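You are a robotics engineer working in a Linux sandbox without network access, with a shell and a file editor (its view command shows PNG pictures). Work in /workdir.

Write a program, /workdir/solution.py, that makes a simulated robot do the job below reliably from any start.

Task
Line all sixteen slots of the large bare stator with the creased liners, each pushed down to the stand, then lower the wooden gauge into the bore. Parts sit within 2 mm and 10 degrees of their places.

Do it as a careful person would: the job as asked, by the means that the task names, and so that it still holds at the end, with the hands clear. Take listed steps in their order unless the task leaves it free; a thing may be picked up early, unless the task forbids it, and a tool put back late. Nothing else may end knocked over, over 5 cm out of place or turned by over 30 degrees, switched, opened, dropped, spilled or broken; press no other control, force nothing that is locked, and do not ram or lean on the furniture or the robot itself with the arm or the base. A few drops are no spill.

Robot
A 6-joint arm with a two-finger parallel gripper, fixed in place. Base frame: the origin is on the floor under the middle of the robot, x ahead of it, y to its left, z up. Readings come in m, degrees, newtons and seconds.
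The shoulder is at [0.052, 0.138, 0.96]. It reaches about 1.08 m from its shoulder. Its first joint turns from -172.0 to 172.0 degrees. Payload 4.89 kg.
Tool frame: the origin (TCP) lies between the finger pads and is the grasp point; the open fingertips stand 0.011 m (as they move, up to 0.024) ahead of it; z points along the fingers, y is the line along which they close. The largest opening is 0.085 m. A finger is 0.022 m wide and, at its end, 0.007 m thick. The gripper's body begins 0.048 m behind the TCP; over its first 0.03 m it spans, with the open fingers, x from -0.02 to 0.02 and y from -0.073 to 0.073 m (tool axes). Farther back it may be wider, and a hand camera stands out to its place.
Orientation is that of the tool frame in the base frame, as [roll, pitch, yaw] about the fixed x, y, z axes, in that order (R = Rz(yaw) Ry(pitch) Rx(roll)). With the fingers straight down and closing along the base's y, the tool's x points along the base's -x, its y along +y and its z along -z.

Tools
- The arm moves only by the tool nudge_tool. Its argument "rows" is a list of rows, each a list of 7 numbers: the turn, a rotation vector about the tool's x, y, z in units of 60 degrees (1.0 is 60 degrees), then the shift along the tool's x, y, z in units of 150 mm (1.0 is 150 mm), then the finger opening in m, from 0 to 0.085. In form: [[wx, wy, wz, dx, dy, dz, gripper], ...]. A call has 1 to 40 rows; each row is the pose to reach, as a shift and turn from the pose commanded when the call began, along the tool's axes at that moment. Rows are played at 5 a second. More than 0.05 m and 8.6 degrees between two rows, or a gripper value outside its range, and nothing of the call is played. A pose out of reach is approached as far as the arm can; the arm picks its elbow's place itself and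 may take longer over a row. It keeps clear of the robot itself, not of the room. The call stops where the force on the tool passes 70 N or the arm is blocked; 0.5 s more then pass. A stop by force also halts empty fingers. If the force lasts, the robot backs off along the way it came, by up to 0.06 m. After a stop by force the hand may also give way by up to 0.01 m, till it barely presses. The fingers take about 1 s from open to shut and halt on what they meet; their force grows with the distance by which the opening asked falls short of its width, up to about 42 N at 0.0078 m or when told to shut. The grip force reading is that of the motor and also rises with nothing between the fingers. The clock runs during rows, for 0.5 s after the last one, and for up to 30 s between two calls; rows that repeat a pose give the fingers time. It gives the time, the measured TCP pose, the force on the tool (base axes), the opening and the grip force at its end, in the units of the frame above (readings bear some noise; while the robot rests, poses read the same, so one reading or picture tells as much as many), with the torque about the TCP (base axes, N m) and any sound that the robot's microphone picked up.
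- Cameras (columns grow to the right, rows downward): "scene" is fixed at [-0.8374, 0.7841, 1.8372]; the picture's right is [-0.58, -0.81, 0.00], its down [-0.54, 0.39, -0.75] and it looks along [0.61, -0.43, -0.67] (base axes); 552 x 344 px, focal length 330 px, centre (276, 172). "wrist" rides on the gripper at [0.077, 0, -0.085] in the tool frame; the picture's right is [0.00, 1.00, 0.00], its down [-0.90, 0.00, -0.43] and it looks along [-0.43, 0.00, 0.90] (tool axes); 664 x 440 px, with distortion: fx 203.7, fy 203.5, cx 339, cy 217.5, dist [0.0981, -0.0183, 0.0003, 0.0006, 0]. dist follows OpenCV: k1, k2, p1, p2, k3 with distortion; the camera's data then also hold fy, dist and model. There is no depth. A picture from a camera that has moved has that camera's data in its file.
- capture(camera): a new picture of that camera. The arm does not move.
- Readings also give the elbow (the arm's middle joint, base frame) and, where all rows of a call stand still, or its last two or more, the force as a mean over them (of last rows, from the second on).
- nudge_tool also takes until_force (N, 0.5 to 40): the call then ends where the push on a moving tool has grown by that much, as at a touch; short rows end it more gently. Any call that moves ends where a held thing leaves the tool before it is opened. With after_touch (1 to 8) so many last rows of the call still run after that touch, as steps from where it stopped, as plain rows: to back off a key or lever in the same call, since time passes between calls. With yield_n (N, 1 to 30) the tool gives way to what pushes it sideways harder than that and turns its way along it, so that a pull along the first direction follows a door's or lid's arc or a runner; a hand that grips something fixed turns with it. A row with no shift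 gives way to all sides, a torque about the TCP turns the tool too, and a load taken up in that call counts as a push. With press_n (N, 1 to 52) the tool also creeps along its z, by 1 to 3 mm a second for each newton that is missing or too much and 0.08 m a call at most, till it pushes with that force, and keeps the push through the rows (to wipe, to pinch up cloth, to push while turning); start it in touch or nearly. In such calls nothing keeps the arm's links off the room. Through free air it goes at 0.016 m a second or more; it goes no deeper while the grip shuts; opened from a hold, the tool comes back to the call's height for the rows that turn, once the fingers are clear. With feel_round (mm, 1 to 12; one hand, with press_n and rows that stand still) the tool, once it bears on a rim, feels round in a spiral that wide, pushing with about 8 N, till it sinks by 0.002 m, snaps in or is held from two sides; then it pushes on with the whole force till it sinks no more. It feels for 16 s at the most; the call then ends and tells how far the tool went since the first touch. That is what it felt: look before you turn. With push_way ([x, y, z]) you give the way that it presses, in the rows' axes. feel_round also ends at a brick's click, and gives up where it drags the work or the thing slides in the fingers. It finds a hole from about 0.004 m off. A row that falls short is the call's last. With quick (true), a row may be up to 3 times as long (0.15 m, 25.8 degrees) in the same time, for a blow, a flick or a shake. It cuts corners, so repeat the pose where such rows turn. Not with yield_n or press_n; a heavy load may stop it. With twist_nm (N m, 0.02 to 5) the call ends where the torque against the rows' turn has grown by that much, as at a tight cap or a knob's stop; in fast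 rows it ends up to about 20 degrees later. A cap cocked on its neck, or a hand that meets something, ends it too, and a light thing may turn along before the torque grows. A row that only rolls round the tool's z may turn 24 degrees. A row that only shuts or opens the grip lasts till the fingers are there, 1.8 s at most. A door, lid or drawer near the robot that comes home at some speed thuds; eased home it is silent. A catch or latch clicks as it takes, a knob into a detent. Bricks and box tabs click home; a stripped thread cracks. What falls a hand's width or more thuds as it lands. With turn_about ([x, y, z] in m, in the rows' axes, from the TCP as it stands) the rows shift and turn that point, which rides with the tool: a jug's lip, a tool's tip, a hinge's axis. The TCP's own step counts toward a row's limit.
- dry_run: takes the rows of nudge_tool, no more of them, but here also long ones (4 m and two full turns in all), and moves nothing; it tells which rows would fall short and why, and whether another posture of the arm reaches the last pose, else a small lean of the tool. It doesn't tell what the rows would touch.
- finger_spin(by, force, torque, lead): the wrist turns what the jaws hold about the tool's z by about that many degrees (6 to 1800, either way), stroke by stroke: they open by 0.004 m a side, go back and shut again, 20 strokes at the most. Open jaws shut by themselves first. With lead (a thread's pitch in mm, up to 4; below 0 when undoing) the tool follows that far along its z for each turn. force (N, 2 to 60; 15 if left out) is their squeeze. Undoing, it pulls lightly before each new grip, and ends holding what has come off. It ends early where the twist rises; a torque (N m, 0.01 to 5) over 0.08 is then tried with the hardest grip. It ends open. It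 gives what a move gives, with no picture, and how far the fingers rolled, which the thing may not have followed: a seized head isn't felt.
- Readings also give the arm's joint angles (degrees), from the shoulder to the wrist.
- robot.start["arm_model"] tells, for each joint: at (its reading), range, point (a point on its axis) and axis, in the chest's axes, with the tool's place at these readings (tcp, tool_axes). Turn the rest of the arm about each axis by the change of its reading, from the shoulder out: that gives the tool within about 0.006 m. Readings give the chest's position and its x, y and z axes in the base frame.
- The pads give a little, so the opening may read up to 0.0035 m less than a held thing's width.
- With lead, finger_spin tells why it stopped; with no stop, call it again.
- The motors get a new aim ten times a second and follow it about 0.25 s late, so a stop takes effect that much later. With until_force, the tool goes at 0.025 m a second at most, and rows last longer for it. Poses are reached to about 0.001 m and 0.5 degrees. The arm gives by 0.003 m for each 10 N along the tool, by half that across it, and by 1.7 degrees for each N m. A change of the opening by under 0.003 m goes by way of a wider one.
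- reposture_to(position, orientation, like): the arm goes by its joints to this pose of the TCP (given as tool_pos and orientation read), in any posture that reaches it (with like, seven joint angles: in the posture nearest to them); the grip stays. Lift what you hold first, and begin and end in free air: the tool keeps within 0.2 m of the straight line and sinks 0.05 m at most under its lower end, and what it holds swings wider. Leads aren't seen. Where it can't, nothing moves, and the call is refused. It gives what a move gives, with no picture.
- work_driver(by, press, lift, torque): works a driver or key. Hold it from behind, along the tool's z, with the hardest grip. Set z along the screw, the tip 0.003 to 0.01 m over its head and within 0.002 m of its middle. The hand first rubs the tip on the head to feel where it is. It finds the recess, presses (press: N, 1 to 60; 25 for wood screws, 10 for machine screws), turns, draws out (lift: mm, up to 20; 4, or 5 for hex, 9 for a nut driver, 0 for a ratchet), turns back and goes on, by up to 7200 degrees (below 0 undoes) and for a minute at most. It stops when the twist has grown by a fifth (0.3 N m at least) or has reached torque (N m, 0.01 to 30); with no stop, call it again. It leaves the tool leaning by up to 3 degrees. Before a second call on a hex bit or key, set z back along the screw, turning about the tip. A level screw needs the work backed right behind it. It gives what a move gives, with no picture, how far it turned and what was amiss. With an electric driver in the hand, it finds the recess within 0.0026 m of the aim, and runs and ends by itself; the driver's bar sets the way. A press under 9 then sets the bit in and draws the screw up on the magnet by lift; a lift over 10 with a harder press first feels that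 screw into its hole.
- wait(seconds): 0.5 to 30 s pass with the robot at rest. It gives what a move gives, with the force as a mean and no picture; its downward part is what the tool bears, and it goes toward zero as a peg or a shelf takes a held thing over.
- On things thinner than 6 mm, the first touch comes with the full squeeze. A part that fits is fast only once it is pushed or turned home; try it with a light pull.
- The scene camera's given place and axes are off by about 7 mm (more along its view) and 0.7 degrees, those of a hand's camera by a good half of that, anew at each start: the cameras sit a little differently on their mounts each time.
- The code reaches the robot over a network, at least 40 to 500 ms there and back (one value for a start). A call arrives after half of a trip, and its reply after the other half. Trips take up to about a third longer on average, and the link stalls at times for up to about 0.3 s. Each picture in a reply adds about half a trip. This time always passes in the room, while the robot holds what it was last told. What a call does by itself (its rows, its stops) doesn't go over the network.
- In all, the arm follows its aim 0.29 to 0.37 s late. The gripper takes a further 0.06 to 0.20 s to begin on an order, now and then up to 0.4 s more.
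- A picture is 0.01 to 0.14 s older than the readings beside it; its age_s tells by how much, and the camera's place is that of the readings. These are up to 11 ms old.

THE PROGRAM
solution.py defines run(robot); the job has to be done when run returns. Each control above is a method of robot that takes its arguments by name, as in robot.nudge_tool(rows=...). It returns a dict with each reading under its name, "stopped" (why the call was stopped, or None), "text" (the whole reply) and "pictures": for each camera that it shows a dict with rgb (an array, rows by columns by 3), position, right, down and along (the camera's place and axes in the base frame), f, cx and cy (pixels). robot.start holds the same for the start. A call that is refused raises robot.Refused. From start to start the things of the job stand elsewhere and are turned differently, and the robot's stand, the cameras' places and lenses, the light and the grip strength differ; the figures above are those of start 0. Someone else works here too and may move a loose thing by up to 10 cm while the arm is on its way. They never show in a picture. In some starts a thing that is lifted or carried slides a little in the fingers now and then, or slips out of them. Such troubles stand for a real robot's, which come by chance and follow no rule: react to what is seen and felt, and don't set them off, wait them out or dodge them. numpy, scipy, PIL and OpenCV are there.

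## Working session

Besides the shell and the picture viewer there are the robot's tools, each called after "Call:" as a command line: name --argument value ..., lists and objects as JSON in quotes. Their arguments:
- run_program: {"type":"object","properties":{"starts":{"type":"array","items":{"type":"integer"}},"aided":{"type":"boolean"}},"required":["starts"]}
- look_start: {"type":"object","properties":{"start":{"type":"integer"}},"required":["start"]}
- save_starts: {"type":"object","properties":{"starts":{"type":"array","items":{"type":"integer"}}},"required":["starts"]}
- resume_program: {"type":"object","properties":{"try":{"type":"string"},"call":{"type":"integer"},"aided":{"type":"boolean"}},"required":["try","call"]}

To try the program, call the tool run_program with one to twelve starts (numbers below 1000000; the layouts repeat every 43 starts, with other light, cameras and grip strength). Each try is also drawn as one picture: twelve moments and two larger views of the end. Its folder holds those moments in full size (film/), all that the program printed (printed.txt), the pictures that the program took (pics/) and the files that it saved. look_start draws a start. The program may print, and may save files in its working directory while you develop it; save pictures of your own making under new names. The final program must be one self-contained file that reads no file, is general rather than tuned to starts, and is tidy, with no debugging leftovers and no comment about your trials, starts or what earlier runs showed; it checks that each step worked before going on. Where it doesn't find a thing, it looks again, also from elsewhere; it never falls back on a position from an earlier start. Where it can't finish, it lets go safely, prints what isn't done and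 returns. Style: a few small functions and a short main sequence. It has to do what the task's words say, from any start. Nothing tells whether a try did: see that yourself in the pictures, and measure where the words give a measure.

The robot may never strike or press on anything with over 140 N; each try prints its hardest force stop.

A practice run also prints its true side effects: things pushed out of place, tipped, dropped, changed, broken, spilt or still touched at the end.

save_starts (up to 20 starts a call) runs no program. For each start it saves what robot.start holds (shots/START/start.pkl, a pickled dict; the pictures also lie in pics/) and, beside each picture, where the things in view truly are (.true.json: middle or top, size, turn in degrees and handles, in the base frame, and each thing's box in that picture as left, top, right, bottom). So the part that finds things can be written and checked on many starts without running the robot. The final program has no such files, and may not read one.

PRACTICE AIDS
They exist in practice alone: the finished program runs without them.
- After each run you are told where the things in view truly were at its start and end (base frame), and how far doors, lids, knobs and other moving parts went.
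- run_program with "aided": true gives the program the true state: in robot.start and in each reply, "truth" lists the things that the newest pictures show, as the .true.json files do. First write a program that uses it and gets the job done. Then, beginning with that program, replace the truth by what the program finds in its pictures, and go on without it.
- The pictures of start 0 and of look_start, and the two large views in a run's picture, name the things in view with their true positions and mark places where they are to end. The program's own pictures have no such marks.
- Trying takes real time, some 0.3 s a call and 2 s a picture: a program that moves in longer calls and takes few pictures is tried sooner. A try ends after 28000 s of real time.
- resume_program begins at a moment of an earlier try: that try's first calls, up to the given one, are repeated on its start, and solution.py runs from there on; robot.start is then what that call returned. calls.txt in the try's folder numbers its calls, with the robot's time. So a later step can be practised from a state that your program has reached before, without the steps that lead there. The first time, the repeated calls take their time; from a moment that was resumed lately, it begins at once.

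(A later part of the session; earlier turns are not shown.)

Call:
run_program --starts '[104,94,97,98,106,108,120,121]'

```text
start 104: the program ran to its end; ended at 15056 s after 10188 calls; force stops 0; side effects: none; picture: runs/031_start104/film.png
truly, at the start (base frame, m): creased slot liner middle [0.25, 0.877, 0.765], turned 30.0 degrees; creased slot liner middle [0.23, 0.819, 0.779], turned 1.0 degrees; creased slot liner middle [0.11, 0.822, 0.765], turned -125.0 degrees; creased slot liner middle [0.331, 0.869, 0.765], turned -52.0 degrees; creased slot liner middle [0.041, 0.727, 0.746], turned -44.0 degrees; creased slot liner middle [0.261, 0.501, 0.765], turned -147.0 degrees; creased slot liner middle [0.083, 0.774, 0.765], turned 45.0 degrees; creased slot liner middle [0.064, 0.705, 0.746], turned -51.0 degrees; creased slot liner middle [0.422, 0.411, 0.765], turned 124.0 degrees; creased slot liner middle [0.457, 0.794, 0.765], turned -113.0 degrees; creased slot liner middle [0.15, 0.623, 0.765], turned -112.0 degrees; creased slot liner middle [0.251, 0.623, 0.765], turned 30.0 degrees; creased slot liner middle [0.317, 0.449, 0.765], turned 8.0 degrees; creased slot liner middle [0.647, 0.591, 0.765], turned -129.0 degrees; creased slot liner middle [0.542, 0.571, 0.746], turned -82.0 degrees; creased slot liner middle [0.44, 0.467, 0.765], turned -72.0 degrees
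truly, at the end (base frame, m): creased slot liner middle [0.241, 0.542, 0.746], turned -5.0 degrees; creased slot liner middle [0.392, 0.664, 0.785], turned -68.0 degrees; creased slot liner middle [0.41, 0.677, 0.785], turned -44.0 degrees; creased slot liner middle [0.542, 0.571, 0.746], turned -82.0 degrees; creased slot liner middle [0.422, 0.695, 0.785], turned -22.0 degrees; wooden bore gauge middle [0.56, 0.63, 0.777], turned 142.0 degrees; large bare stator middle [0.37, 0.716, 0.772], turned -45.0 degrees; liner rack middle [0.413, 0.528, 0.755], turned -45.0 degrees; liner rack middle [0.168, 0.776, 0.755], turned -45.0 degrees; boxed capacitor middle [0.494, 0.359, 0.758], turned -41.0 degrees; leaflet middle [0.547, 0.885, 0.873], turned -45.0 degrees; address label middle [0.66, 0.483, 0.815], turned -45.0 degrees
Looking again: a liner is no longer where it was.
Looking again: something slipped out of the fingers.
Looking again: something slipped out of the fingers.
Looking again: something slipped out of the fingers.
Looking again: something slipped out of the fingers.
Looking again: something slipped out of the fingers.
Looking again: a liner slipped out of the fingers.
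Looking again: something slipped out of the fingers.
Looking again: something slipped out of the fingers.
Looking again: something slipped out of the fingers.
Looking again: a liner is no longer where it was.
Looking again: a liner did not stay as it was put.
Looking again: something slipped out of the fingers.
Not done: the slots are not all lined and the gauge is not in the bore (a liner slipped out of the fingers).

start 94: the program ran to its end; ended at 2254 s after 1145 calls; force stops 0; side effects: none; picture: runs/031_start94/film.png
truly, at the start (base frame, m): creased slot liner middle [0.341, 0.866, 0.765], turned -148.0 degrees; creased slot liner middle [0.287, 0.59, 0.765], turned -149.0 degrees; creased slot liner middle [0.109, 0.634, 0.765], turned -29.0 degrees; creased slot liner middle [0.212, 0.791, 0.779], turned -137.0 degrees; creased slot liner middle [0.222, 0.923, 0.765], turned 105.0 degrees; creased slot liner middle [0.074, 0.712, 0.765], turned -155.0 degrees; creased slot liner middle [0.151, 0.681, 0.765], turned 61.0 degrees; creased slot liner middle [0.276, 0.526, 0.765], turned 21.0 degrees; creased slot liner middle [0.337, 0.427, 0.75], turned -36.0 degrees; creased slot liner middle [0.524, 0.462, 0.765], turned -128.0 degrees; creased slot liner middle [0.322, 0.461, 0.765], turned -156.0 degrees; creased slot liner middle [0.576, 0.49, 0.765], turned 144.0 degrees; creased slot liner middle [0.165, 0.62, 0.765], turned -42.0 degrees; creased slot liner middle [0.247, 0.673, 0.765], turned 41.0 degrees; creased slot liner middle [0.366, 0.56, 0.746], turned -138.0 degrees; creased slot liner middle [0.565, 0.532, 0.765], turned -20.0 degrees
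truly, at the end (base frame, m): creased slot liner middle [0.318, 0.695, 0.785], turned -158.0 degrees; creased slot liner middle [0.348, 0.664, 0.785], turned -113.0 degrees; creased slot liner middle [0.33, 0.677, 0.785], turned -136.0 degrees; creased slot liner middle [0.37, 0.773, 0.785], turned 90.0 degrees; creased slot liner middle [0.348, 0.769, 0.785], turned 111.0 degrees; creased slot liner middle [0.33, 0.756, 0.785], turned 136.0 degrees; creased slot liner middle [0.314, 0.716, 0.785], turned -179.0 degrees; creased slot liner middle [0.422, 0.695, 0.785], turned -23.0 degrees; creased slot liner middle [0.392, 0.664, 0.785], turned -68.0 degrees; creased slot liner middle [0.426, 0.716, 0.785], turned 1.0 degrees; creased slot liner middle [0.41, 0.677, 0.785], turned -44.0 degrees; creased slot liner middle [0.41, 0.756, 0.785], turned 47.0 degrees; creased slot liner middle [0.318, 0.738, 0.785], turned 158.0 degrees; creased slot liner middle [0.392, 0.769, 0.785], turned 68.0 degrees; creased slot liner middle [0.37, 0.66, 0.785], turned -91.0 degrees; creased slot liner middle [0.422, 0.738, 0.785], turned 20.0 degrees
Looking again: something slipped out of the fingers.
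Looking again: something slipped out of the fingers.
Looking again: something slipped out of the fingers.
Looking again: not all liners are down on the stand.
All sixteen slots are lined and the gauge is in the bore.

start 97: the program ran to its end; ended at 2930 s after 1850 calls; force stops 0; side effects: none; picture: runs/031_start97/film.png
truly, at the start (base frame, m): creased slot liner middle [0.314, 0.505, 0.765], turned 148.0 degrees; creased slot liner middle [0.39, 0.889, 0.746], turned 159.0 degrees; creased slot liner middle [0.329, 0.566, 0.765], turned 47.0 degrees; creased slot liner middle [0.362, 0.82, 0.746], turned 133.0 degrees; creased slot liner middle [0.215, 0.82, 0.779], turned -80.0 degrees; creased slot liner middle [0.192, 0.648, 0.765], turned 36.0 degrees; creased slot liner middle [0.31, 0.658, 0.765], turned 157.0 degrees; creased slot liner middle [0.262, 0.707, 0.765], turned 57.0 degrees; creased slot liner middle [0.607, 0.558, 0.765], turned 83.0 degrees; creased slot liner middle [0.406, 0.563, 0.765], turned 164.0 degrees; creased slot liner middle [0.483, 0.549, 0.765], turned 91.0 degrees; creased slot liner middle [0.356, 0.628, 0.765], turned -1.0 degrees; creased slot liner middle [0.538, 0.637, 0.765], turned 39.0 degrees; creased slot liner middle [0.446, 0.472, 0.779], turned 77.0 degrees; creased slot liner middle [0.438, 0.545, 0.765], turned -144.0 degrees; creased slot liner middle [0.372, 0.478, 0.765], turned -4.0 degrees
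truly, at the end (base frame, m): creased slot liner middle [0.441, 0.773, 0.785], turned 90.0 degrees; creased slot liner middle [0.419, 0.769, 0.785], turned 113.0 degrees; creased slot liner middle [0.493, 0.695, 0.785], turned -22.0 degrees; creased slot liner middle [0.462, 0.768, 0.785], turned 69.0 degrees; creased slot liner middle [0.388, 0.738, 0.785], turned 157.0 degrees; creased slot liner middle [0.389, 0.695, 0.785], turned -157.0 degrees; creased slot liner middle [0.384, 0.716, 0.785], turned -180.0 degrees; creased slot liner middle [0.401, 0.756, 0.785], turned 136.0 degrees; creased slot liner middle [0.481, 0.756, 0.785], turned 45.0 degrees; creased slot liner middle [0.441, 0.66, 0.785], turned -90.0 degrees; creased slot liner middle [0.48, 0.676, 0.785], turned -45.0 degrees; creased slot liner middle [0.497, 0.716, 0.785], turned 1.0 degrees; creased slot liner middle [0.493, 0.738, 0.785], turned 22.0 degrees; creased slot liner middle [0.419, 0.664, 0.785], turned -111.0 degrees; creased slot liner middle [0.462, 0.664, 0.785], turned -68.0 degrees; creased slot liner middle [0.401, 0.676, 0.785], turned -135.0 degrees
Looking again: 3 slots are still empty.
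All sixteen slots are lined and the gauge is in the bore.

start 98: the program ran to its end; ended at 1348 s after 707 calls; force stops 0; side effects: none; picture: runs/031_start98/film.png
truly, at the start (base frame, m): creased slot liner middle [0.256, 0.538, 0.765], turned -167.0 degrees; creased slot liner middle [0.285, 0.597, 0.765], turned 83.0 degrees; creased slot liner middle [0.106, 0.866, 0.765], turned 50.0 degrees; creased slot liner middle [0.202, 0.928, 0.765], turned -174.0 degrees; creased slot liner middle [0.311, 0.91, 0.765], turned 119.0 degrees; creased slot liner middle [0.113, 0.67, 0.765], turned 143.0 degrees; creased slot liner middle [0.241, 0.575, 0.765], turned 157.0 degrees; creased slot liner middle [0.063, 0.716, 0.765], turned 73.0 degrees; creased slot liner middle [0.218, 0.68, 0.765], turned -125.0 degrees; creased slot liner middle [0.374, 0.409, 0.765], turned 148.0 degrees; creased slot liner middle [0.47, 0.534, 0.765], turned 49.0 degrees; creased slot liner middle [0.394, 0.593, 0.779], turned -70.0 degrees; creased slot liner middle [0.477, 0.479, 0.765], turned 89.0 degrees; creased slot liner middle [0.333, 0.609, 0.746], turned -128.0 degrees; creased slot liner middle [0.431, 0.487, 0.748], turned -119.0 degrees; creased slot liner middle [0.204, 0.551, 0.765], turned -23.0 degrees
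truly, at the end (base frame, m): creased slot liner middle [0.313, 0.7, 0.785], turned -113.0 degrees; creased slot liner middle [0.391, 0.752, 0.785], turned 0.0 degrees; creased slot liner middle [0.294, 0.792, 0.785], turned 137.0 degrees; creased slot liner middle [0.313, 0.804, 0.785], turned 112.0 degrees; creased slot liner middle [0.334, 0.808, 0.785], turned 90.0 degrees; creased slot liner middle [0.282, 0.773, 0.785], turned 158.0 degrees; creased slot liner middle [0.282, 0.73, 0.785], turned -158.0 degrees; creased slot liner middle [0.356, 0.804, 0.785], turned 67.0 degrees; creased slot liner middle [0.278, 0.752, 0.785], turned 179.0 degrees; creased slot liner middle [0.374, 0.712, 0.785], turned -47.0 degrees; creased slot liner middle [0.387, 0.773, 0.785], turned 22.0 degrees; creased slot liner middle [0.374, 0.792, 0.785], turned 45.0 degrees; creased slot liner middle [0.387, 0.73, 0.785], turned -20.0 degrees; creased slot liner middle [0.334, 0.695, 0.785], turned -89.0 degrees; creased slot liner middle [0.356, 0.7, 0.785], turned -69.0 degrees; creased slot liner middle [0.295, 0.712, 0.785], turned -135.0 degrees
Looking again: a liner had to be pushed into the open.
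All sixteen slots are lined and the gauge is in the bore.

start 106: the program ran to its end; ended at 1199 s after 659 calls; force stops 0; side effects: none; picture: runs/031_start106/film.png
truly, at the start (base frame, m): creased slot liner middle [0.225, 0.549, 0.765], turned 72.0 degrees; creased slot liner middle [0.305, 0.532, 0.765], turned -71.0 degrees; creased slot liner middle [0.355, 0.801, 0.746], turned 153.0 degrees; creased slot liner middle [0.277, 0.487, 0.765], turned -175.0 degrees; creased slot liner middle [0.191, 0.731, 0.779], turned 40.0 degrees; creased slot liner middle [0.341, 0.411, 0.765], turned -114.0 degrees; creased slot liner middle [0.158, 0.627, 0.765], turned -46.0 degrees; creased slot liner middle [0.106, 0.664, 0.765], turned -157.0 degrees; creased slot liner middle [0.598, 0.539, 0.746], turned -37.0 degrees; creased slot liner middle [0.448, 0.311, 0.765], turned 23.0 degrees; creased slot liner middle [0.444, 0.395, 0.779], turned -35.0 degrees; creased slot liner middle [0.58, 0.456, 0.765], turned 11.0 degrees; creased slot liner middle [0.249, 0.584, 0.765], turned -111.0 degrees; creased slot liner middle [0.273, 0.56, 0.765], turned 27.0 degrees; creased slot liner middle [0.564, 0.419, 0.765], turned 108.0 degrees; creased slot liner middle [0.637, 0.508, 0.765], turned -119.0 degrees
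truly, at the end (base frame, m): creased slot liner middle [0.349, 0.681, 0.785], turned 180.0 degrees; creased slot liner middle [0.457, 0.659, 0.785], turned -22.0 degrees; creased slot liner middle [0.384, 0.629, 0.785], turned -112.0 degrees; creased slot liner middle [0.365, 0.641, 0.785], turned -135.0 degrees; creased slot liner middle [0.405, 0.737, 0.785], turned 90.0 degrees; creased slot liner middle [0.405, 0.625, 0.785], turned -90.0 degrees; creased slot liner middle [0.427, 0.733, 0.785], turned 68.0 degrees; creased slot liner middle [0.383, 0.733, 0.785], turned 113.0 degrees; creased slot liner middle [0.353, 0.659, 0.785], turned -158.0 degrees; creased slot liner middle [0.427, 0.629, 0.785], turned -68.0 degrees; creased slot liner middle [0.445, 0.641, 0.785], turned -45.0 degrees; creased slot liner middle [0.445, 0.721, 0.785], turned 46.0 degrees; creased slot liner middle [0.353, 0.703, 0.785], turned 158.0 degrees; creased slot liner middle [0.365, 0.721, 0.785], turned 135.0 degrees; creased slot liner middle [0.462, 0.681, 0.785], turned 0.0 degrees; creased slot liner middle [0.458, 0.703, 0.785], turned 21.0 degrees
All sixteen slots are lined and the gauge is in the bore.

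start 108: the program ran to its end; ended at 1146 s after 657 calls; force stops 0; side effects: none; picture: runs/031_start108/film.png
truly, at the start (base frame, m): creased slot liner middle [0.261, 0.727, 0.765], turned -108.0 degrees; creased slot liner middle [0.184, 0.608, 0.765], turned -177.0 degrees; creased slot liner middle [0.079, 0.712, 0.765], turned 121.0 degrees; creased slot liner middle [0.28, 0.805, 0.765], turned 42.0 degrees; creased slot liner middle [0.25, 0.818, 0.746], turned 132.0 degrees; creased slot liner middle [0.322, 0.514, 0.765], turned 158.0 degrees; creased slot liner middle [0.25, 0.57, 0.765], turned -88.0 degrees; creased slot liner middle [0.325, 0.774, 0.765], turned 111.0 degrees; creased slot liner middle [0.322, 0.461, 0.765], turned 35.0 degrees; creased slot liner middle [0.289, 0.406, 0.765], turned 119.0 degrees; creased slot liner middle [0.501, 0.394, 0.765], turned 42.0 degrees; creased slot liner middle [0.445, 0.734, 0.765], turned -56.0 degrees; creased slot liner middle [0.178, 0.538, 0.765], turned -78.0 degrees; creased slot liner middle [0.469, 0.55, 0.765], turned 152.0 degrees; creased slot liner middle [0.449, 0.353, 0.746], turned -132.0 degrees; creased slot liner middle [0.253, 0.487, 0.765], turned -168.0 degrees
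truly, at the end (base frame, m): creased slot liner middle [0.391, 0.698, 0.785], turned 68.0 degrees; creased slot liner middle [0.318, 0.667, 0.785], turned 158.0 degrees; creased slot liner middle [0.33, 0.686, 0.785], turned 135.0 degrees; creased slot liner middle [0.37, 0.702, 0.785], turned 89.0 degrees; creased slot liner middle [0.37, 0.589, 0.785], turned -90.0 degrees; creased slot liner middle [0.422, 0.624, 0.785], turned -23.0 degrees; creased slot liner middle [0.313, 0.646, 0.785], turned -180.0 degrees; creased slot liner middle [0.348, 0.697, 0.785], turned 113.0 degrees; creased slot liner middle [0.41, 0.606, 0.785], turned -46.0 degrees; creased slot liner middle [0.348, 0.594, 0.785], turned -113.0 degrees; creased slot liner middle [0.427, 0.646, 0.785], turned -1.0 degrees; creased slot liner middle [0.41, 0.685, 0.785], turned 46.0 degrees; creased slot liner middle [0.318, 0.624, 0.785], turned -158.0 degrees; creased slot liner middle [0.422, 0.667, 0.785], turned 22.0 degrees; creased slot liner middle [0.391, 0.593, 0.785], turned -67.0 degrees; creased slot liner middle [0.33, 0.606, 0.785], turned -136.0 degrees
Looking again: something slipped out of the fingers.
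All sixteen slots are lined and the gauge is in the bore.

start 120: the program ran to its end; ended at 1171 s after 610 calls; force stops 0; side effects: none; picture: runs/031_start120/film.png
truly, at the start (base frame, m): creased slot liner middle [0.042, 0.823, 0.765], turned -75.0 degrees; creased slot liner middle [0.181, 0.841, 0.765], turned -119.0 degrees; creased slot liner middle [0.173, 0.887, 0.765], turned 112.0 degrees; creased slot liner middle [0.164, 0.577, 0.765], turned -5.0 degrees; creased slot liner middle [-0.043, 0.734, 0.765], turned 129.0 degrees; creased slot liner middle [0.157, 0.735, 0.765], turned -150.0 degrees; creased slot liner middle [0.133, 0.676, 0.765], turned 87.0 degrees; creased slot liner middle [-0.003, 0.689, 0.765], turned -169.0 degrees; creased slot liner middle [0.375, 0.473, 0.779], turned 78.0 degrees; creased slot liner middle [0.271, 0.558, 0.765], turned -96.0 degrees; creased slot liner middle [0.293, 0.396, 0.765], turned -141.0 degrees; creased slot liner middle [0.234, 0.824, 0.765], turned 28.0 degrees; creased slot liner middle [0.467, 0.515, 0.765], turned -64.0 degrees; creased slot liner middle [0.157, 0.535, 0.765], turned 127.0 degrees; creased slot liner middle [0.366, 0.371, 0.75], turned 20.0 degrees; creased slot liner middle [0.413, 0.426, 0.746], turned 56.0 degrees
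truly, at the end (base frame, m): creased slot liner middle [0.247, 0.738, 0.785], turned 158.0 degrees; creased slot liner middle [0.299, 0.773, 0.785], turned 89.0 degrees; creased slot liner middle [0.277, 0.768, 0.785], turned 112.0 degrees; creased slot liner middle [0.259, 0.676, 0.785], turned -136.0 degrees; creased slot liner middle [0.242, 0.717, 0.785], turned -180.0 degrees; creased slot liner middle [0.259, 0.756, 0.785], turned 135.0 degrees; creased slot liner middle [0.247, 0.695, 0.785], turned -158.0 degrees; creased slot liner middle [0.339, 0.756, 0.785], turned 46.0 degrees; creased slot liner middle [0.339, 0.677, 0.785], turned -44.0 degrees; creased slot liner middle [0.356, 0.716, 0.785], turned 0.0 degrees; creased slot liner middle [0.299, 0.66, 0.785], turned -91.0 degrees; creased slot liner middle [0.321, 0.768, 0.785], turned 67.0 degrees; creased slot liner middle [0.351, 0.738, 0.785], turned 22.0 degrees; creased slot liner middle [0.351, 0.695, 0.785], turned -22.0 degrees; creased slot liner middle [0.321, 0.664, 0.785], turned -68.0 degrees; creased slot liner middle [0.278, 0.664, 0.785], turned -112.0 degrees
All sixteen slots are lined and the gauge is in the bore.

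start 121: the program ran to its end; ended at 7792 s after 4761 calls; force stops 0; side effects: none; picture: runs/031_start121/film.png
truly, at the start (base frame, m): creased slot liner middle [0.211, 0.768, 0.765], turned -1.0 degrees; creased slot liner middle [0.354, 0.568, 0.765], turned 163.0 degrees; creased slot liner middle [0.216, 0.792, 0.746], turned 62.0 degrees; creased slot liner middle [0.278, 0.844, 0.765], turned -148.0 degrees; creased slot liner middle [0.381, 0.512, 0.765], turned 94.0 degrees; creased slot liner middle [0.601, 0.606, 0.765], turned -145.0 degrees; creased slot liner middle [0.181, 0.696, 0.779], turned 87.0 degrees; creased slot liner middle [0.258, 0.611, 0.765], turned -163.0 degrees; creased slot liner middle [0.605, 0.396, 0.765], turned -138.0 degrees; creased slot liner middle [0.612, 0.522, 0.779], turned 44.0 degrees; creased slot liner middle [0.429, 0.549, 0.765], turned -28.0 degrees; creased slot liner middle [0.602, 0.451, 0.765], turned -47.0 degrees; creased slot liner middle [0.401, 0.461, 0.765], turned 126.0 degrees; creased slot liner middle [0.351, 0.636, 0.765], turned -148.0 degrees; creased slot liner middle [0.611, 0.645, 0.765], turned 71.0 degrees; creased slot liner middle [0.537, 0.57, 0.746], turned 132.0 degrees
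truly, at the end (base frame, m): creased slot liner middle [0.424, 0.703, 0.785], turned 159.0 degrees; creased slot liner middle [0.436, 0.641, 0.785], turned -133.0 degrees; creased slot liner middle [0.516, 0.721, 0.785], turned 44.0 degrees; creased slot liner middle [0.454, 0.733, 0.785], turned 113.0 degrees; creased slot liner middle [0.476, 0.624, 0.785], turned -89.0 degrees; creased slot liner middle [0.532, 0.681, 0.785], turned -1.0 degrees; creased slot liner middle [0.436, 0.721, 0.785], turned 134.0 degrees; creased slot liner middle [0.423, 0.659, 0.785], turned -158.0 degrees; creased slot liner middle [0.498, 0.629, 0.785], turned -68.0 degrees; creased slot liner middle [0.528, 0.659, 0.785], turned -23.0 degrees; creased slot liner middle [0.454, 0.629, 0.785], turned -112.0 degrees; creased slot liner middle [0.516, 0.641, 0.785], turned -45.0 degrees; creased slot liner middle [0.476, 0.737, 0.785], turned 91.0 degrees; creased slot liner middle [0.419, 0.681, 0.785], turned 180.0 degrees; creased slot liner middle [0.528, 0.703, 0.785], turned 23.0 degrees; creased slot liner middle [0.497, 0.733, 0.785], turned 70.0 degrees
Looking again: 3 slots are still empty.
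Looking again: 3 slots are still empty.
Looking again: 2 slots are still empty.
All sixteen slots are lined and the gauge is in the bore.
```

```bash
cd /workdir; ls; ls tries 2>/dev/null | tail -20; wc -l src/*.py dev/logger.py
```

```text
dev
pics
runs
shots
solution.py
src
start0
  321 src/a_base.py
   85 src/b_stator.py
   95 src/c_map.py
  132 src/d_liner.py
  152 src/e_bench.py
  173 src/f_plan.py
  255 src/g_act.py
  104 src/h_gauge.py
   44 src/i_main.py
   79 dev/logger.py
 1440 total
```

```bash
cd /workdir; python3 dev/stat.py 031 | cut -c1-1500
```

```text
031_start104  [S16+0] i i i <c200 p67: a liner is no longer where it wa> [S12+1] s4is8iiiiip !<c362 p126: something slipped out of the fin> [S13+1] i is6iiiiip s3is9iiiis9is9p is5iiiiip is5iiiiip sis4iiiiip s6is9iis5isiis6p s6is10is4is4iis6is7s9p s3is5is10is10iiis11s9p s3is8iiiiip !<c969 p284: something slipped out of the fin> [S12+2] s7is11iis4is4iip s6is11iiiiip s6is10iisisiip s5is11iiiiip s3is3is10iiiip s5is10iis3is4is4iss3p s5is10wwwwwiwwwwwis12wwwwwis8wwwwwiPP s3is7is13isiiis10p !<c1536 p422: something slipped out of the fin> [S12+2] i i i i i i ^Lp s6is3is11iiiip s4is8iiiiip s5is10iis3is3iip sis3iiiiis8p !<c2019 p540: something slipped out of the fin> [S6+9] ^Ltp s5is10iis3is3ii!<c2180 p599: something slipped out of the fin> [S6+9] ^Ltp s6is9iiiiip s6is11iiiiis4s5p is5iiiiip s6is11iiiiip s6is10iisis3iip is5iiiiip s6is9iiiii<c2654 p730: a liner slipped out of the finge> [S6+10] ^Ltp i ^Ltp i ^Lp i ^Ltp !<c2938 p806: something slipped out of the fin> [S4+9] s5is8iiiiip sis5is17is9is9ii!<c3132 p872: something slipped out of the fin> [S3+9] ^Ltp s5is8iiiiip is5iiis6is6ip s4is8iiiii!<c3407 p956: something slipped out of the fin> [S3+10] ^L<c3507 p1003: a liner is no longer where it wa> [S3+11] ^Ltp s5is9iiiiis10p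 s6is9iiisiip s5is8iiiiip s3is8iiiiip s4is8iiiiisp s5is8iis3is3iip s6is9iiiiip is4isisiisip s6is10iis3is4iip s6is9iiiiip s9is6is10is5is6is3is14s69p is4iiiisip s5is8iiiiip s5is9is3is5iiip s5is8iiiis3is5p s5is8iiiiip s6is10iiiiip s3is8iis8is8iip s4is9iis4is3iip s5is8ii
031_start106  [S16+0] i i i i i i i p s33is9wi i i i i i i ^Ltsp i _Lp ^Ltp wwi [C-2.5..0.0] [S0+16] G G (c659 p138 cpu 125)
031_start108  [S16+0] i !<c154 p62: something slipped out of the fin> [S14+2] i i i i i i i i i i i si ^Ltp wi ^Ltp i [C-2.2..-0.1] [S0+16] G! G (c657 p172 cpu 190)
031_start120  [S16+0] i i i i i i i i i i i i i i ^Lp i ^Lp i [C-2.9..-0.4] [S0+16] G G (c610 p127 cpu 124)
031_start121  [S16+0] i i i i i i i i i i i i i ^p ^p ^p ^p ^p ^p ^p ^p ^p ^p ^p ^p ^p ^p ^p ^p ^p ^p ^p ^p ^p ^p ^p ^p ^p ^p ^p ^p ^p ^p ^p ^p ^p ^p ^p ^p ^p ^p ^p ^p ^p ^p ^p ^p ^p ^p ^p<c1531 p330: 3 slots are still empty> [S3+13] ^p ^p ^p ^p ^p ^p ^p ^p ^p ^p ^p ^p ^p ^p ^p ^p ^p ^p ^p ^p ^p ^p ^p ^p ^p ^p ^p ^p ^p ^p ^p ^p ^sp ^sp ^p ^p ^p ^p ^p ^p ^p ^p ^p ^p ^p ^p ^p ^p ^p ^p ^p ^p ^p ^p ^p ^p ^p ^p ^p ^p<c3044 p675: 3 slots are still empty> [S3+13] i _Ltp ^Ltsp ^p ^p ^p ^p ^p ^p ^sp ^p ^p ^s8p ^p ^p ^p ^p ^p ^p ^p ^p ^p ^p ^p ^p ^p ^p ^p ^p ^p ^p ^p ^p ^p ^p ^p ^p ^p ^p ^p ^s8p ^p ^p ^p ^p ^p ^p ^p ^p ^p ^p ^p ^p ^p ^p ^p ^p ^p ^p ^p<c4552 p1017: 2 slots are still empty> [S2+14] i ^Lp s33wi [C-4.0..-0.6] [S0+16] G G (c4761 p1086 cpu 941)
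031_start94  [S16+0] i s4isis6isiiis6p i i i i i i !<c341 p91: something slipped out of the fin> [S9+7] wwi !<c473 p141: something slipped out of the fin> [S8+8] i i i isi ^Ltp wi ^Ltp wi ^Ltsp s9is9i _Lt!<c835 p226: something slipped out of the fin> [S1+15] _Lp ^Ltp i [Cnan..nan]<c1012 p288: not all liners are down on the s> [S0+16] [C-2.6..1.6] [S0+16] G! G (c1145 p346 cpu 437)
031_start97  [S16+0] i i i i i i i i i i i i i ^p ^p ^p ^p ^s8p ^p ^p ^p ^p ^p ^p ^p ^p ^p ^p ^p ^p ^p ^p ^p ^p ^p ^p ^p ^p ^p ^p ^p ^p ^p ^p ^p ^p ^p ^p ^p ^p ^p ^p ^p ^p ^p ^p ^p ^p ^p ^p<c1567 p330: 3 slots are still empty> [S3+13] i ^Ltp wi _Lp ^Ltp i [C-2.7..-2.1] [S0+16] G G (c1850 p412 cpu 390)
031_start98  [S16+0] i i i i i i i i i i i i i i ^Lp i SWEEPt<c523 p106: a liner had to be pushed into th> [S1+15] ^Ltp i [C-2.7..-0.1] [S0+16] G! G (c707 p172 cpu 193)
```

```bash
cd /workdir; cat src/a_base.py src/b_stator.py src/c_map.py
```

```text
"""Line the sixteen slots of the stator, then lower the gauge into its bore.

Poses are 4 x 4 matrices in the base frame. The frame of a liner has z along its length
and x from its slit to its round back; that of the stator lies in the middle of its top
face, with x pointing away from the robot.
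"""
from collections import namedtuple
from contextlib import suppress
from functools import lru_cache
from itertools import islice, product

import cv2
import numpy as np
from scipy import ndimage
from scipy.optimize import least_squares
from scipy.signal import fftconvolve
from scipy.spatial import cKDTree
from scipy.spatial.transform import Rotation

MM, DEG = 0.001, np.pi / 180
UP = np.array([0.0, 0.0, 1.0])
SHOULDER = np.array([0.06, 0.0, 0.96])
CAMERA_X = 0.077
OPEN = 0.085
STATOR_HEIGHT, STACK_HEIGHT = 0.061, 0.041
CELL = 0.002
PATIENCE = 10
RNG = np.random.default_rng(0)


class Lost(Exception):
    """A thing is not where it was thought to be; the bench has to be looked over again."""


class Unfinished(Exception):
    """The job cannot be carried on."""


# ---------------------------------------------------------------- geometry

def unit(v):
    return v / np.linalg.norm(v, axis=-1, keepdims=True)


def frame(position, axes=np.eye(3)):
    pose = np.zeros(np.broadcast_shapes(np.shape(position)[:-1], np.shape(axes)[:-2]) + (4, 4))
    pose[..., :3, :3], pose[..., :3, 3], pose[..., 3, 3] = axes, position, 1
    return pose


def offset(steps):
    """Poses from rows of a shift and a rotation vector."""
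    steps = np.asarray(steps, float)
    return frame(steps[..., :3], Rotation.from_rotvec(steps[..., 3:]).as_matrix())


def shift(x=0.0, y=0.0, z=0.0):
    return frame(np.stack(np.broadcast_arrays(x, y, z), -1))


def raised(pose, height):
    return shift(z=height) @ pose


def turn(axis, angle):
    return offset(np.multiply.outer(angle, np.eye(6)[3 + "xyz".index(axis)]))


def apply(pose, points):
    return points @ np.swapaxes(pose[..., :3, :3], -1, -2) + pose[..., None, :3, 3]


def flat(points):
    """Places or directions on the bench as complex numbers."""
    return points[..., 0] + 1j * points[..., 1]


def grid(*axes):
    """Every combination of the values, one in a row."""
    return np.stack(np.meshgrid(*axes, indexing="ij"), -1).reshape(-1, len(axes))


def mirrored(half_mm):
    half = np.array(half_mm) * MM
    return np.r_[half, half[-2::-1] * [1, -1]]


inv = np.linalg.inv
DOWN = turn("x", np.pi)


# ---------------------------------------------------------------- arm

def wrist(position, along):
    """The arm's two wrist centres, the normal of its plane and how far it is stretched."""
    outer = position - 0.242 * along
    x, y, _ = np.moveaxis(outer - SHOULDER, -1, 0)
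    swing = np.arctan2(y, x) - np.arcsin(np.minimum(0.134 / np.hypot(x, y), 1))
    side = np.stack([-np.sin(swing), np.cos(swing), 0 * swing], -1)
    inner = outer - 0.1 * unit(np.cross(along, side))
    return outer, inner, side, np.linalg.norm(inner - 0.134 * side - SHOULDER, axis=-1)


def rolled(position, along, roll):
    """The tool pose that points along a direction with the last joint at an angle."""
    outer, inner, _, _ = wrist(position, along)
    zero = unit(inner - outer)
    return frame(position, np.stack([zero, np.cross(along, zero), along], -1)) @ turn("z", roll)


def roll_of(tools):
    relative = inv(rolled(tools[..., :3, 3], tools[..., :3, 2], 0.0)) @ tools
    return np.arctan2(relative[..., 1, 0], relative[..., 0, 0])


def in_reach(tools):
    _, _, side, stretch = wrist(tools[..., :3, 3], tools[..., :3, 2])
    singular = np.abs((side * tools[..., :3, 2]).sum(-1)) > 0.93
    return (stretch > 0.25) & (stretch < 0.81) & (np.abs(roll_of(tools)) < 168 * DEG) & ~singular


def pulled_in(tool):
    """The nearest pose toward the robot that the arm reaches."""
    if in_reach(tool):
        return tool
    inward = unit((SHOULDER - tool[:3, 3]) * [1, 1, 0])
    while wrist(tool[:3, 3], tool[:3, 2])[3] > 0.80:
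        tool = frame(0.005 * inward) @ tool
    return rolled(tool[:3, 3], tool[:3, 2], np.clip(roll_of(tool), -165 * DEG, 165 * DEG))


def path(start, goal, step):
    """Poses along a straight line, on which the last joint stays within its range."""
    ends = [np.r_[p[:3, 3], p[:3, 2], roll_of(p)] for p in (start, goal)]
    count = max(1, int(np.ceil(np.linalg.norm(goal[:3, 3] - start[:3, 3]) / step)))
    while True:
        line = np.linspace(*ends, count + 1)
        poses = rolled(line[:, :3], unit(line[:, 3:6]), line[:, 6])
        turns = Rotation.from_matrix((inv(poses[:-1]) @ poses[1:])[:, :3, :3]).magnitude()
        if turns.max() < 8.3 * DEG:
            return poses[1:]
        count += 1


def pose_in(reply):
    axes = Rotation.from_euler("xyz", reply["orientation"], degrees=True).as_matrix()
    return frame(np.array(reply["tool_pos"]), axes)


class Arm:
    """Moves the tool to poses in the base frame and takes the hand camera's pictures."""

    def __init__(self, robot):
        self.robot, self.reply = robot, robot.start
        self.aim, self.samples = self.pose, 1
        self.opening = OPEN
        self.mount = np.zeros(6)

    @property
    def pose(self):
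        return pose_in(self.reply)

    @property
    def width(self):
        return self.reply["gripper_width"]

    def move(self, goal=None, opening=None, step=0.045, rest=1, via=(), **guards):
        """Go in straight lines to a pose; tells whether the tool got there without a stop."""
        self.opening = self.opening if opening is None else opening
        stops = [self.aim, *via, self.aim if goal is None else goal]
        poses = [pose for start, end in zip(stops, stops[1:]) for pose in path(start, end, step)]
        poses += poses[-1:] * rest
        while poses:
            part, poses = np.array(poses[:20]), poses[20:]
            steps = inv(self.aim) @ part
            turns = Rotation.from_matrix(steps[:, :3, :3]).as_rotvec(degrees=True)
            rows = np.c_[turns / 60, steps[:, :3, 3] / 0.15, np.full(len(part), self.opening)]
            self.reply = self.robot.nudge_tool(rows=rows.tolist(), **guards)
            error = inv(part[-1]) @ self.pose
            error = np.r_[error[:3, 3], Rotation.from_matrix(error[:3, :3]).as_rotvec()]
            short = self.reply["stopped"] or np.abs(error / np.repeat([5 * MM, 3 * DEG], 3)).max() > 1
            # A stop or giving way leaves the commanded pose uncertain; the readings since then settle it.
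            self.samples = 1 if short or guards.keys() & {"yield_n", "press_n"} else self.samples + 1
            self.aim = part[-1] @ offset(error / self.samples)
            if "left the tool" in (self.reply["stopped"] or ""):
                raise Lost("something slipped out of the fingers")
            if short:
                return False
        return True

    def descend(self, height, step, force, **guards):
        """Go straight down to a height; tells whether the tool got there without a touch."""
        return self.move(raised(self.aim, height - self.aim[2, 3]), step=step, until_force=force, **guards)

    def centre(self, goal):
        """Work off what the tool stands beside a pose."""
        for _ in range(3):
            error = (goal - self.pose)[:3, 3] * [1, 1, 0]
            if np.linalg.norm(error) > 0.55 * MM:
                self.move(frame(error) @ self.aim)

    def look(self):
        return View(self.robot.capture(camera="wrist")["pictures"]["wrist"], self.mount)


# ---------------------------------------------------------------- pictures

class View:
    """A picture and its camera."""

    def __init__(self, picture, mount=np.zeros(6)):
        self.picture, self.rgb = picture, picture["rgb"]
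        u, _, v = np.linalg.svd(np.c_[picture["right"], picture["down"], picture["along"]])
        self.nominal = frame(np.array(picture["position"]), u @ v)
        self.pose = self.nominal @ offset(mount)

    def lens(self, points):
        """Pixels of points given in the camera's frame."""
        c = self.picture
        k1, k2, p1, p2 = map(float, c.get("dist", np.zeros(4))[:4])
        depth = np.maximum(points[..., 2], MM)
        x, y = points[..., 0] / depth, points[..., 1] / depth
        r2 = np.minimum(x * x + y * y, 4)
        gain = 1 + r2 * (k1 + k2 * r2) + 2 * (p1 * y + p2 * x)
        return np.stack([c["f"] * (x * gain + p2 * r2) + c["cx"],
                         c.get("fy", c["f"]) * (y * gain + p1 * r2) + c["cy"]], -1)

    def pixels(self, points):
        return self.lens((points - self.pose[:3, 3]) @ self.pose[:3, :3])

    def sample(self, image, points):
        return cv2.remap(image, self.pixels(points).astype(np.float32), None, cv2.INTER_LINEAR)


@lru_cache(maxsize=12)
def derivatives(view):
    """The slopes of a picture's brightness and colour, and the bends of its brightness."""
    r, g, b = cv2.split(np.sqrt(view.rgb.astype(np.float32) + 4))
    grey = (r + g + b) / 3
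    slopes = [cv2.Sobel(channel, -1, *way, scale=1 / 8) for channel in (grey, 2 * (r - b)) for way in ((1, 0), (0, 1))]
    return cv2.merge(slopes), cv2.merge([cv2.Sobel(grey, -1, *way, scale=-1 / 5) for way in ((2, 0), (1, 1), (0, 2))])


def past_fingers(points):
    """Whether the hand camera sees points, given in its frame, past the open gripper."""
    depth = np.maximum(points[..., 2], MM)
    x, y = np.abs(points[..., 0]) / depth, points[..., 1] / depth
    skyline = np.interp(x, [0.28, 0.29, 0.5, 0.75, 1.1, 1.5], [0.66, 0.08, 0.08, 0.42, 0.48, 0.95])
    return (x < 1.4) & (y > -0.92) & (y < skyline)


class Outline:
    """The edges of a thing, in its own frame. Those of a thin thing may also show as bright lines."""

    def __init__(self, segments, spacing, thin=False):
        points, steps, self.index, self.thin = [], [], [], thin
        for index, (a, b) in enumerate(segments):
            count = int(np.ceil(np.linalg.norm(b - a) / spacing))
            points += [a + (b - a) * (k + 0.5) / count for k in range(count)]
            steps += [(b - a) / count] * count
            self.index += [index] * count
        self.points, self.ends = np.float32(points), np.float32(points) + np.float32(steps)

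    def seen_from(self, eyes):
        return np.ones((len(eyes), len(self.points)), bool)

    def match(self, views, poses, held=False):
        """For each pose, how well the outline lies on edges of the pictures, from 0 to 1."""
        total = length = np.zeros(len(poses))
        for view in views:
            local = np.float32(inv(view.pose) @ poses)
            axes, places = local[:, :3, :3], local[:, :3, 3:]
            seen = self.seen_from(-(axes * places).sum(1))
            used = seen.any(0)
            points, ends = (np.swapaxes(axes @ p[used].T + places, 1, 2) for p in (self.points, self.ends))
            pixels = view.lens(points)
            way = view.lens(ends) - pixels
            size = np.hypot(way[..., 0], way[..., 1]) + 1e-6
            wx, wy = way[..., 0] / size, way[..., 1] / size
            slopes, bends = derivatives(view)
            ax, ay, bx, by = cv2.split(cv2.remap(slopes, pixels, None, cv2.INTER_CUBIC))
            across = (ax * wy - ay * wx) ** 2 + (bx * wy - by * wx) ** 2
            along = (ax * wx + ay * wy) ** 2 + (bx * wx + by * wy) ** 2
            if self.thin:
                xx, xy, yy = cv2.split(cv2.remap(bends, pixels, None, cv2.INTER_CUBIC))
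                across += np.maximum(xx * wy * wy - 2 * xy * wx * wy + yy * wx * wx, 0) ** 2
            edge = np.maximum(np.sqrt(across) - 0.5 * np.sqrt(along), 0)
            weight = size * (seen[:, used] & (held or past_fingers(points.mean(0))))
            total, length = total + (weight * edge / (edge + 0.6)).sum(1), length + weight.sum(1)
        return total / np.maximum(length, len(self.points))


def search(score, spread, start=0.0, prior=0.003, count=300, rounds=12):
    """The best six numbers within a spread, by the cross-entropy method, and their score."""
    spread = np.asarray(spread, float)
    mean, cover = np.zeros(6), np.eye(6)
    for k in range(rounds):
        steps = RNG.multivariate_normal(mean, cover, count * (1 if k else 3), method="eigh") * (spread > 0)
        merit = score(start + steps * spread) - prior * (steps ** 2).sum(1)
        best = steps[np.argsort(-merit)[:count // 10]]
        mean, cover = best.mean(0), 0.3 * cover + 0.7 * np.cov(best.T)
    return start + mean * spread, float(score((start + mean * spread)[None])[0])


def fit(outline, views, guess, mm, degrees, held=False, **options):
    """The pose near a guess in which an outline matches the pictures best, and its score."""
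    step, score = search(lambda steps: outline.match(views, guess @ offset(steps), held),
                         np.r_[np.multiply(mm, MM), np.multiply(degrees, DEG)], **options)
    return guess @ offset(step), score


def chain(corners, z=0.0):
    corners = np.c_[corners, np.full(len(corners), z)]
    return list(zip(corners[:-1], corners[1:]))


def arc(radius, start, stop, count):
    angles = np.linspace(start, stop, count + 1)
    return radius * np.c_[np.cos(angles), np.sin(angles)]


# ---------------------------------------------------------------- stator

SLOT = mirrored([(48.2, 5.2), (59.4, 7.15), (63.0, 6.19), (65.6, 3.58), (66.55, 0)])
TOOTH = chain(SLOT) + chain(arc(0.044, 4 * DEG, 18.5 * DEG, 2))
SLOT_TURNS = turn("z", np.arange(16) * np.pi / 8)
STATOR = Outline([apply(t, np.array(edge)) for t in SLOT_TURNS for edge in TOOTH], 6 * MM)
STACK = Outline(chain(arc(0.075 * np.sqrt(2), np.pi / 4, 2.25 * np.pi, 4)), 5 * MM)


def find_ring(view, middle, reach, step):
    """The strongest ring of sixteen marks at the stator's height: pose and score."""
    axis = np.arange(-reach, reach, step)
    grid = np.dstack([*np.meshgrid(axis, axis), np.zeros((len(axis),) * 2)]) + middle
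    image = np.log(view.sample(cv2.cvtColor(view.rgb, cv2.COLOR_RGB2GRAY), grid).astype(np.float32) + 10)
    image -= cv2.GaussianBlur(image, (0, 0), 0.008 / step)
    x, y = np.meshgrid(*[np.arange(-int(0.075 / step), int(0.075 / step) + 1) * step] * 2)
    ring = np.exp(-0.5 * ((np.hypot(x, y) - 0.059) / 0.005) ** 2)
    ring /= ring.sum()
    wave = fftconvolve(image, ring * np.exp(16j * np.arctan2(y, x)), "same")
    score = np.abs(wave) / np.sqrt(fftconvolve(image ** 2, ring, "same") + 1e-3)
    best = np.unravel_index(score.argmax(), score.shape)
    return frame(grid[best]) @ turn("z", np.angle(-wave[best]) / 16), score[best]


def over(point, height, roll=0.0, lean=0.0, ahead=0.0):
    """The pose, within reach, from which the camera looks down on a point."""
    tool = rolled(point + height * UP, -UP, roll)
    return pulled_in(tool @ turn("y", lean) @ shift(x=ahead - CAMERA_X))


def find_stator(arm):
    """Find the ring of slots in the scene picture, or else by sweeping round with the hand."""
    level = np.array([*SHOULDER[:2], 0.80])
    scene = View(arm.robot.capture(camera="scene")["pictures"]["scene"])
    guesses = [find_ring(scene, level, 1.0, 3 * MM)[0][:3, 3]]
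    guesses += [level + [*xy, 0] for xy in arc(0.7, -100 * DEG, 120 * DEG, 11)]
    for guess in guesses:
        arm.move(over(guess, 0.22, ahead=0.03), OPEN)
        stator, score = find_ring(arm.look(), guess, 0.25, 2 * MM)
        if score > 0.45:
            return stator
    raise Unfinished("the stator was not found")


def squared(views, stator):
    """Turn the stator's frame by whole slots till it lies along the sides of the stack."""
    outward = (stator[:3, 3] - SHOULDER) * [1, 1, 0]
    ways = stator @ SLOT_TURNS
    ways = ways[np.argsort(ways[:, :3, 0] @ outward)[-4:]]
    return ways[STACK.match(views, ways).argmax()]


def calibrate(arm, stator):
    """Look at the stator from all round; solve for its pose and for the camera's mount."""
    views = []
    for roll, lean, height in [(0, 0, 0.10), (-75, 20, 0.07), (-150, 0, 0.07), (-150, -20, 0.10), (-75, -20, 0.10),
                               (0, -20, 0.07), (0, 20, 0.07), (75, 0, 0.07), (150, 20, 0.10), (150, -20, 0.07)]:
        arm.move(over(stator[:3, 3], height, roll * DEG, lean * DEG, ahead=0.03))
        views.append(arm.look())
    marks = np.c_[arc(0.055, 0, 1.5 * np.pi, 3), np.zeros(4)]
    rings = [max((find_ring(view, stator[:3, 3] + z * UP, 0.11, 2 * MM) for z in (-0.008, 0, 0.008)),
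                 key=lambda found: found[1])[0] for view in views]
    sightings = [frame(ring[:3, 3], stator[:3, :3]) for ring in rings]
    for spread in (1.5, 0.6, 0.3):
        fits = [fit(STATOR, [view], seen, [spread, spread, 2 * spread], [spread] * 3)
                for view, seen in zip(views, sightings)]
        pixels = [view.pixels(apply(seen, marks)) for view, (seen, _) in zip(views, fits)]

        def errors(x):
            points = apply(stator @ offset([*x[6:9], 0, 0, x[9]]), marks)
            misses = [view.lens(apply(inv(view.nominal @ offset(x[:6])), points)) - target
                      for view, target in zip(views, pixels)]
            return np.r_[np.ravel(misses), x[:3] / 0.03, x[3:6] / 0.05]

        solved = least_squares(errors, np.r_[arm.mount, np.zeros(4)], loss="soft_l1", f_scale=0.2, x_scale=0.01)
        arm.mount, stator = solved.x[:6], stator @ offset([*solved.x[6:9], 0, 0, solved.x[9]])
        for view in views:
            view.pose = view.nominal @ offset(arm.mount)
        sightings = [stator] * len(views)
        log("calibrate", spread, np.median(np.abs(solved.fun)), arm.mount * 1000, stator[:3, 3] * 1000, [f[1] for f in fits])
    if np.median(np.abs(solved.fun)) > 0.5:
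        raise Unfinished("the views of the stator do not agree")
    return squared(views, stator)


# ---------------------------------------------------------------- map of the bench

def tally(cells, counts=None):
    """The distinct rows of cell numbers, and how often each comes."""
    _, first, which = np.unique(cells @ [1 << 24, 1 << 12, 1], return_index=True, return_inverse=True)
    return cells[first], np.float32(np.bincount(which, counts))


class DepthMap:
    """Depths that stereo finds between two neighbouring views."""
    FOCAL, HALF = 230, np.array([380, 280])

    def __init__(self, left, right, level):
        self.eye, base = left.pose[:3, 3], right.pose[:3, 3] - left.pose[:3, 3]
        x, y = unit(base), unit(np.cross(-UP, base))
        self.axes = np.c_[x, y, np.cross(x, y)]
        column, row = np.meshgrid(*[np.arange(2 * half) for half in self.HALF])
        rays = np.dstack([(np.dstack([column, row]) - self.HALF) / self.FOCAL, np.ones(row.shape)]) @ self.axes.T
        images = [view.sample(np.uint8(np.sqrt(view.rgb * 255.0)), view.pose[:3, 3] + rays) for view in (left, right)]
        clear = [past_fingers(rays @ view.pose[:3, :3]) for view in (left, right)]
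        scale, height = self.FOCAL * np.linalg.norm(base), self.eye[2] - level
        least = int(scale / (height + 0.03))
        count = 16 * int(np.ceil((scale / (height - 0.11) - least) / 16))
        matcher = cv2.StereoSGBM_create(least, count, 3, P1=216, P2=1300, disp12MaxDiff=1, preFilterCap=31,
                                        uniquenessRatio=10, speckleWindowSize=30, speckleRange=1,
                                        mode=cv2.STEREO_SGBM_MODE_HH)
        disparity = np.maximum(matcher.compute(*images) / 16, 1)
        partner = np.maximum(column - disparity.astype(int), 0)
        good = (disparity > least) & clear[0] & np.take_along_axis(clear[1], partner, 1)
        self.depth, self.image = np.float16(np.where(good, scale / disparity, np.nan)), images[0]
        points = self.eye + rays[good] * self.depth[good, None]
        self.cells, self.counts = tally(np.int16(np.rint(points[points[:, 2] > level - 4 * MM] / CELL)))

    def probe(self, points):
        """How far behind each point the surface seen lies, and its colour."""
        local = (points - self.eye) @ self.axes
        pixels = np.rint(local[:, :2] / local[:, 2:] * self.FOCAL).astype(int) + self.HALF
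        column, row = np.clip(pixels, 0, 2 * self.HALF - 1).T
        return self.depth[row, column] - local[:, 2], self.image[row, column]


def surface_points(views, level):
    """Points on which several depth maps agree, and whether each is paler than the wood."""
    maps = [DepthMap(a, b, level) for a, b in zip(views, views[1:])
            if 0.02 < np.linalg.norm(a.pose[:3, 3] - b.pose[:3, 3]) < 0.08]
    cells, counts = tally(np.concatenate([m.cells for m in maps]), np.concatenate([m.counts for m in maps]))
    points = cells[counts > 1] * CELL
    agree, through, colours = np.zeros(len(points)), np.zeros(len(points)), np.zeros(points.shape)
    for depth_map in maps:
        gap, colour = depth_map.probe(points)
        hit = np.abs(gap) < 2.5 * MM
        agree, through, colours = agree + hit, through + (gap > 4 * MM), colours + hit[:, None] * colour
    good = (agree >= 3) & (agree > through)
    points, colours = points[good], 2 * np.log(colours[good] / agree[good, None] + 8)
    red, _, blue = (colours - np.median(colours[(points[:, 2] < level + 4 * MM)
                                                & (colours[:, 0] > colours[:, 1])], 0)).T
    return points, (blue - red > 0.22) & (blue > 0.4)


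def disc(width):
    return cv2.getStructuringElement(cv2.MORPH_ELLIPSE, (round(width / CELL) | 1,) * 2)


class Relief:
    """Heights over a grid of the base's x and y; zero where nothing was seen."""

    def __init__(self, middle, points, holes=0.0):
        self.corner = np.rint(middle[:2] / CELL) * CELL - 0.7
        self.heights = np.zeros((700, 700), np.float32)
        np.maximum.at(self.heights, self.cells(points), np.float32(points[:, 2]))
        self.heights = cv2.medianBlur(cv2.morphologyEx(self.heights, cv2.MORPH_CLOSE, disc(holes)), 3)

    def cells(self, points):
        index = np.clip(np.rint((points[..., :2] - self.corner) / CELL).astype(int), 0, 699)
        return index[..., 0], index[..., 1]

    def places(self):
        return self.corner + np.moveaxis(np.indices(self.heights.shape), 0, -1) * CELL

    def under(self, points):
        return self.heights[self.cells(points)]

    def blobs(self, mask):
        """The middle, at the top's height, and the area of each patch of a mask."""
        labels, count = ndimage.label(mask)
        for label in range(1, count + 1):
            cells = np.argwhere(labels == label)
            top = np.median(self.heights[tuple(cells.T)])
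            yield np.r_[self.corner + cells.mean(0) * CELL, top], len(cells) * CELL ** 2

    def opened(self, width):
        """The heights without whatever is narrower than a width."""
        return cv2.morphologyEx(self.heights, cv2.MORPH_OPEN, disc(width))
```

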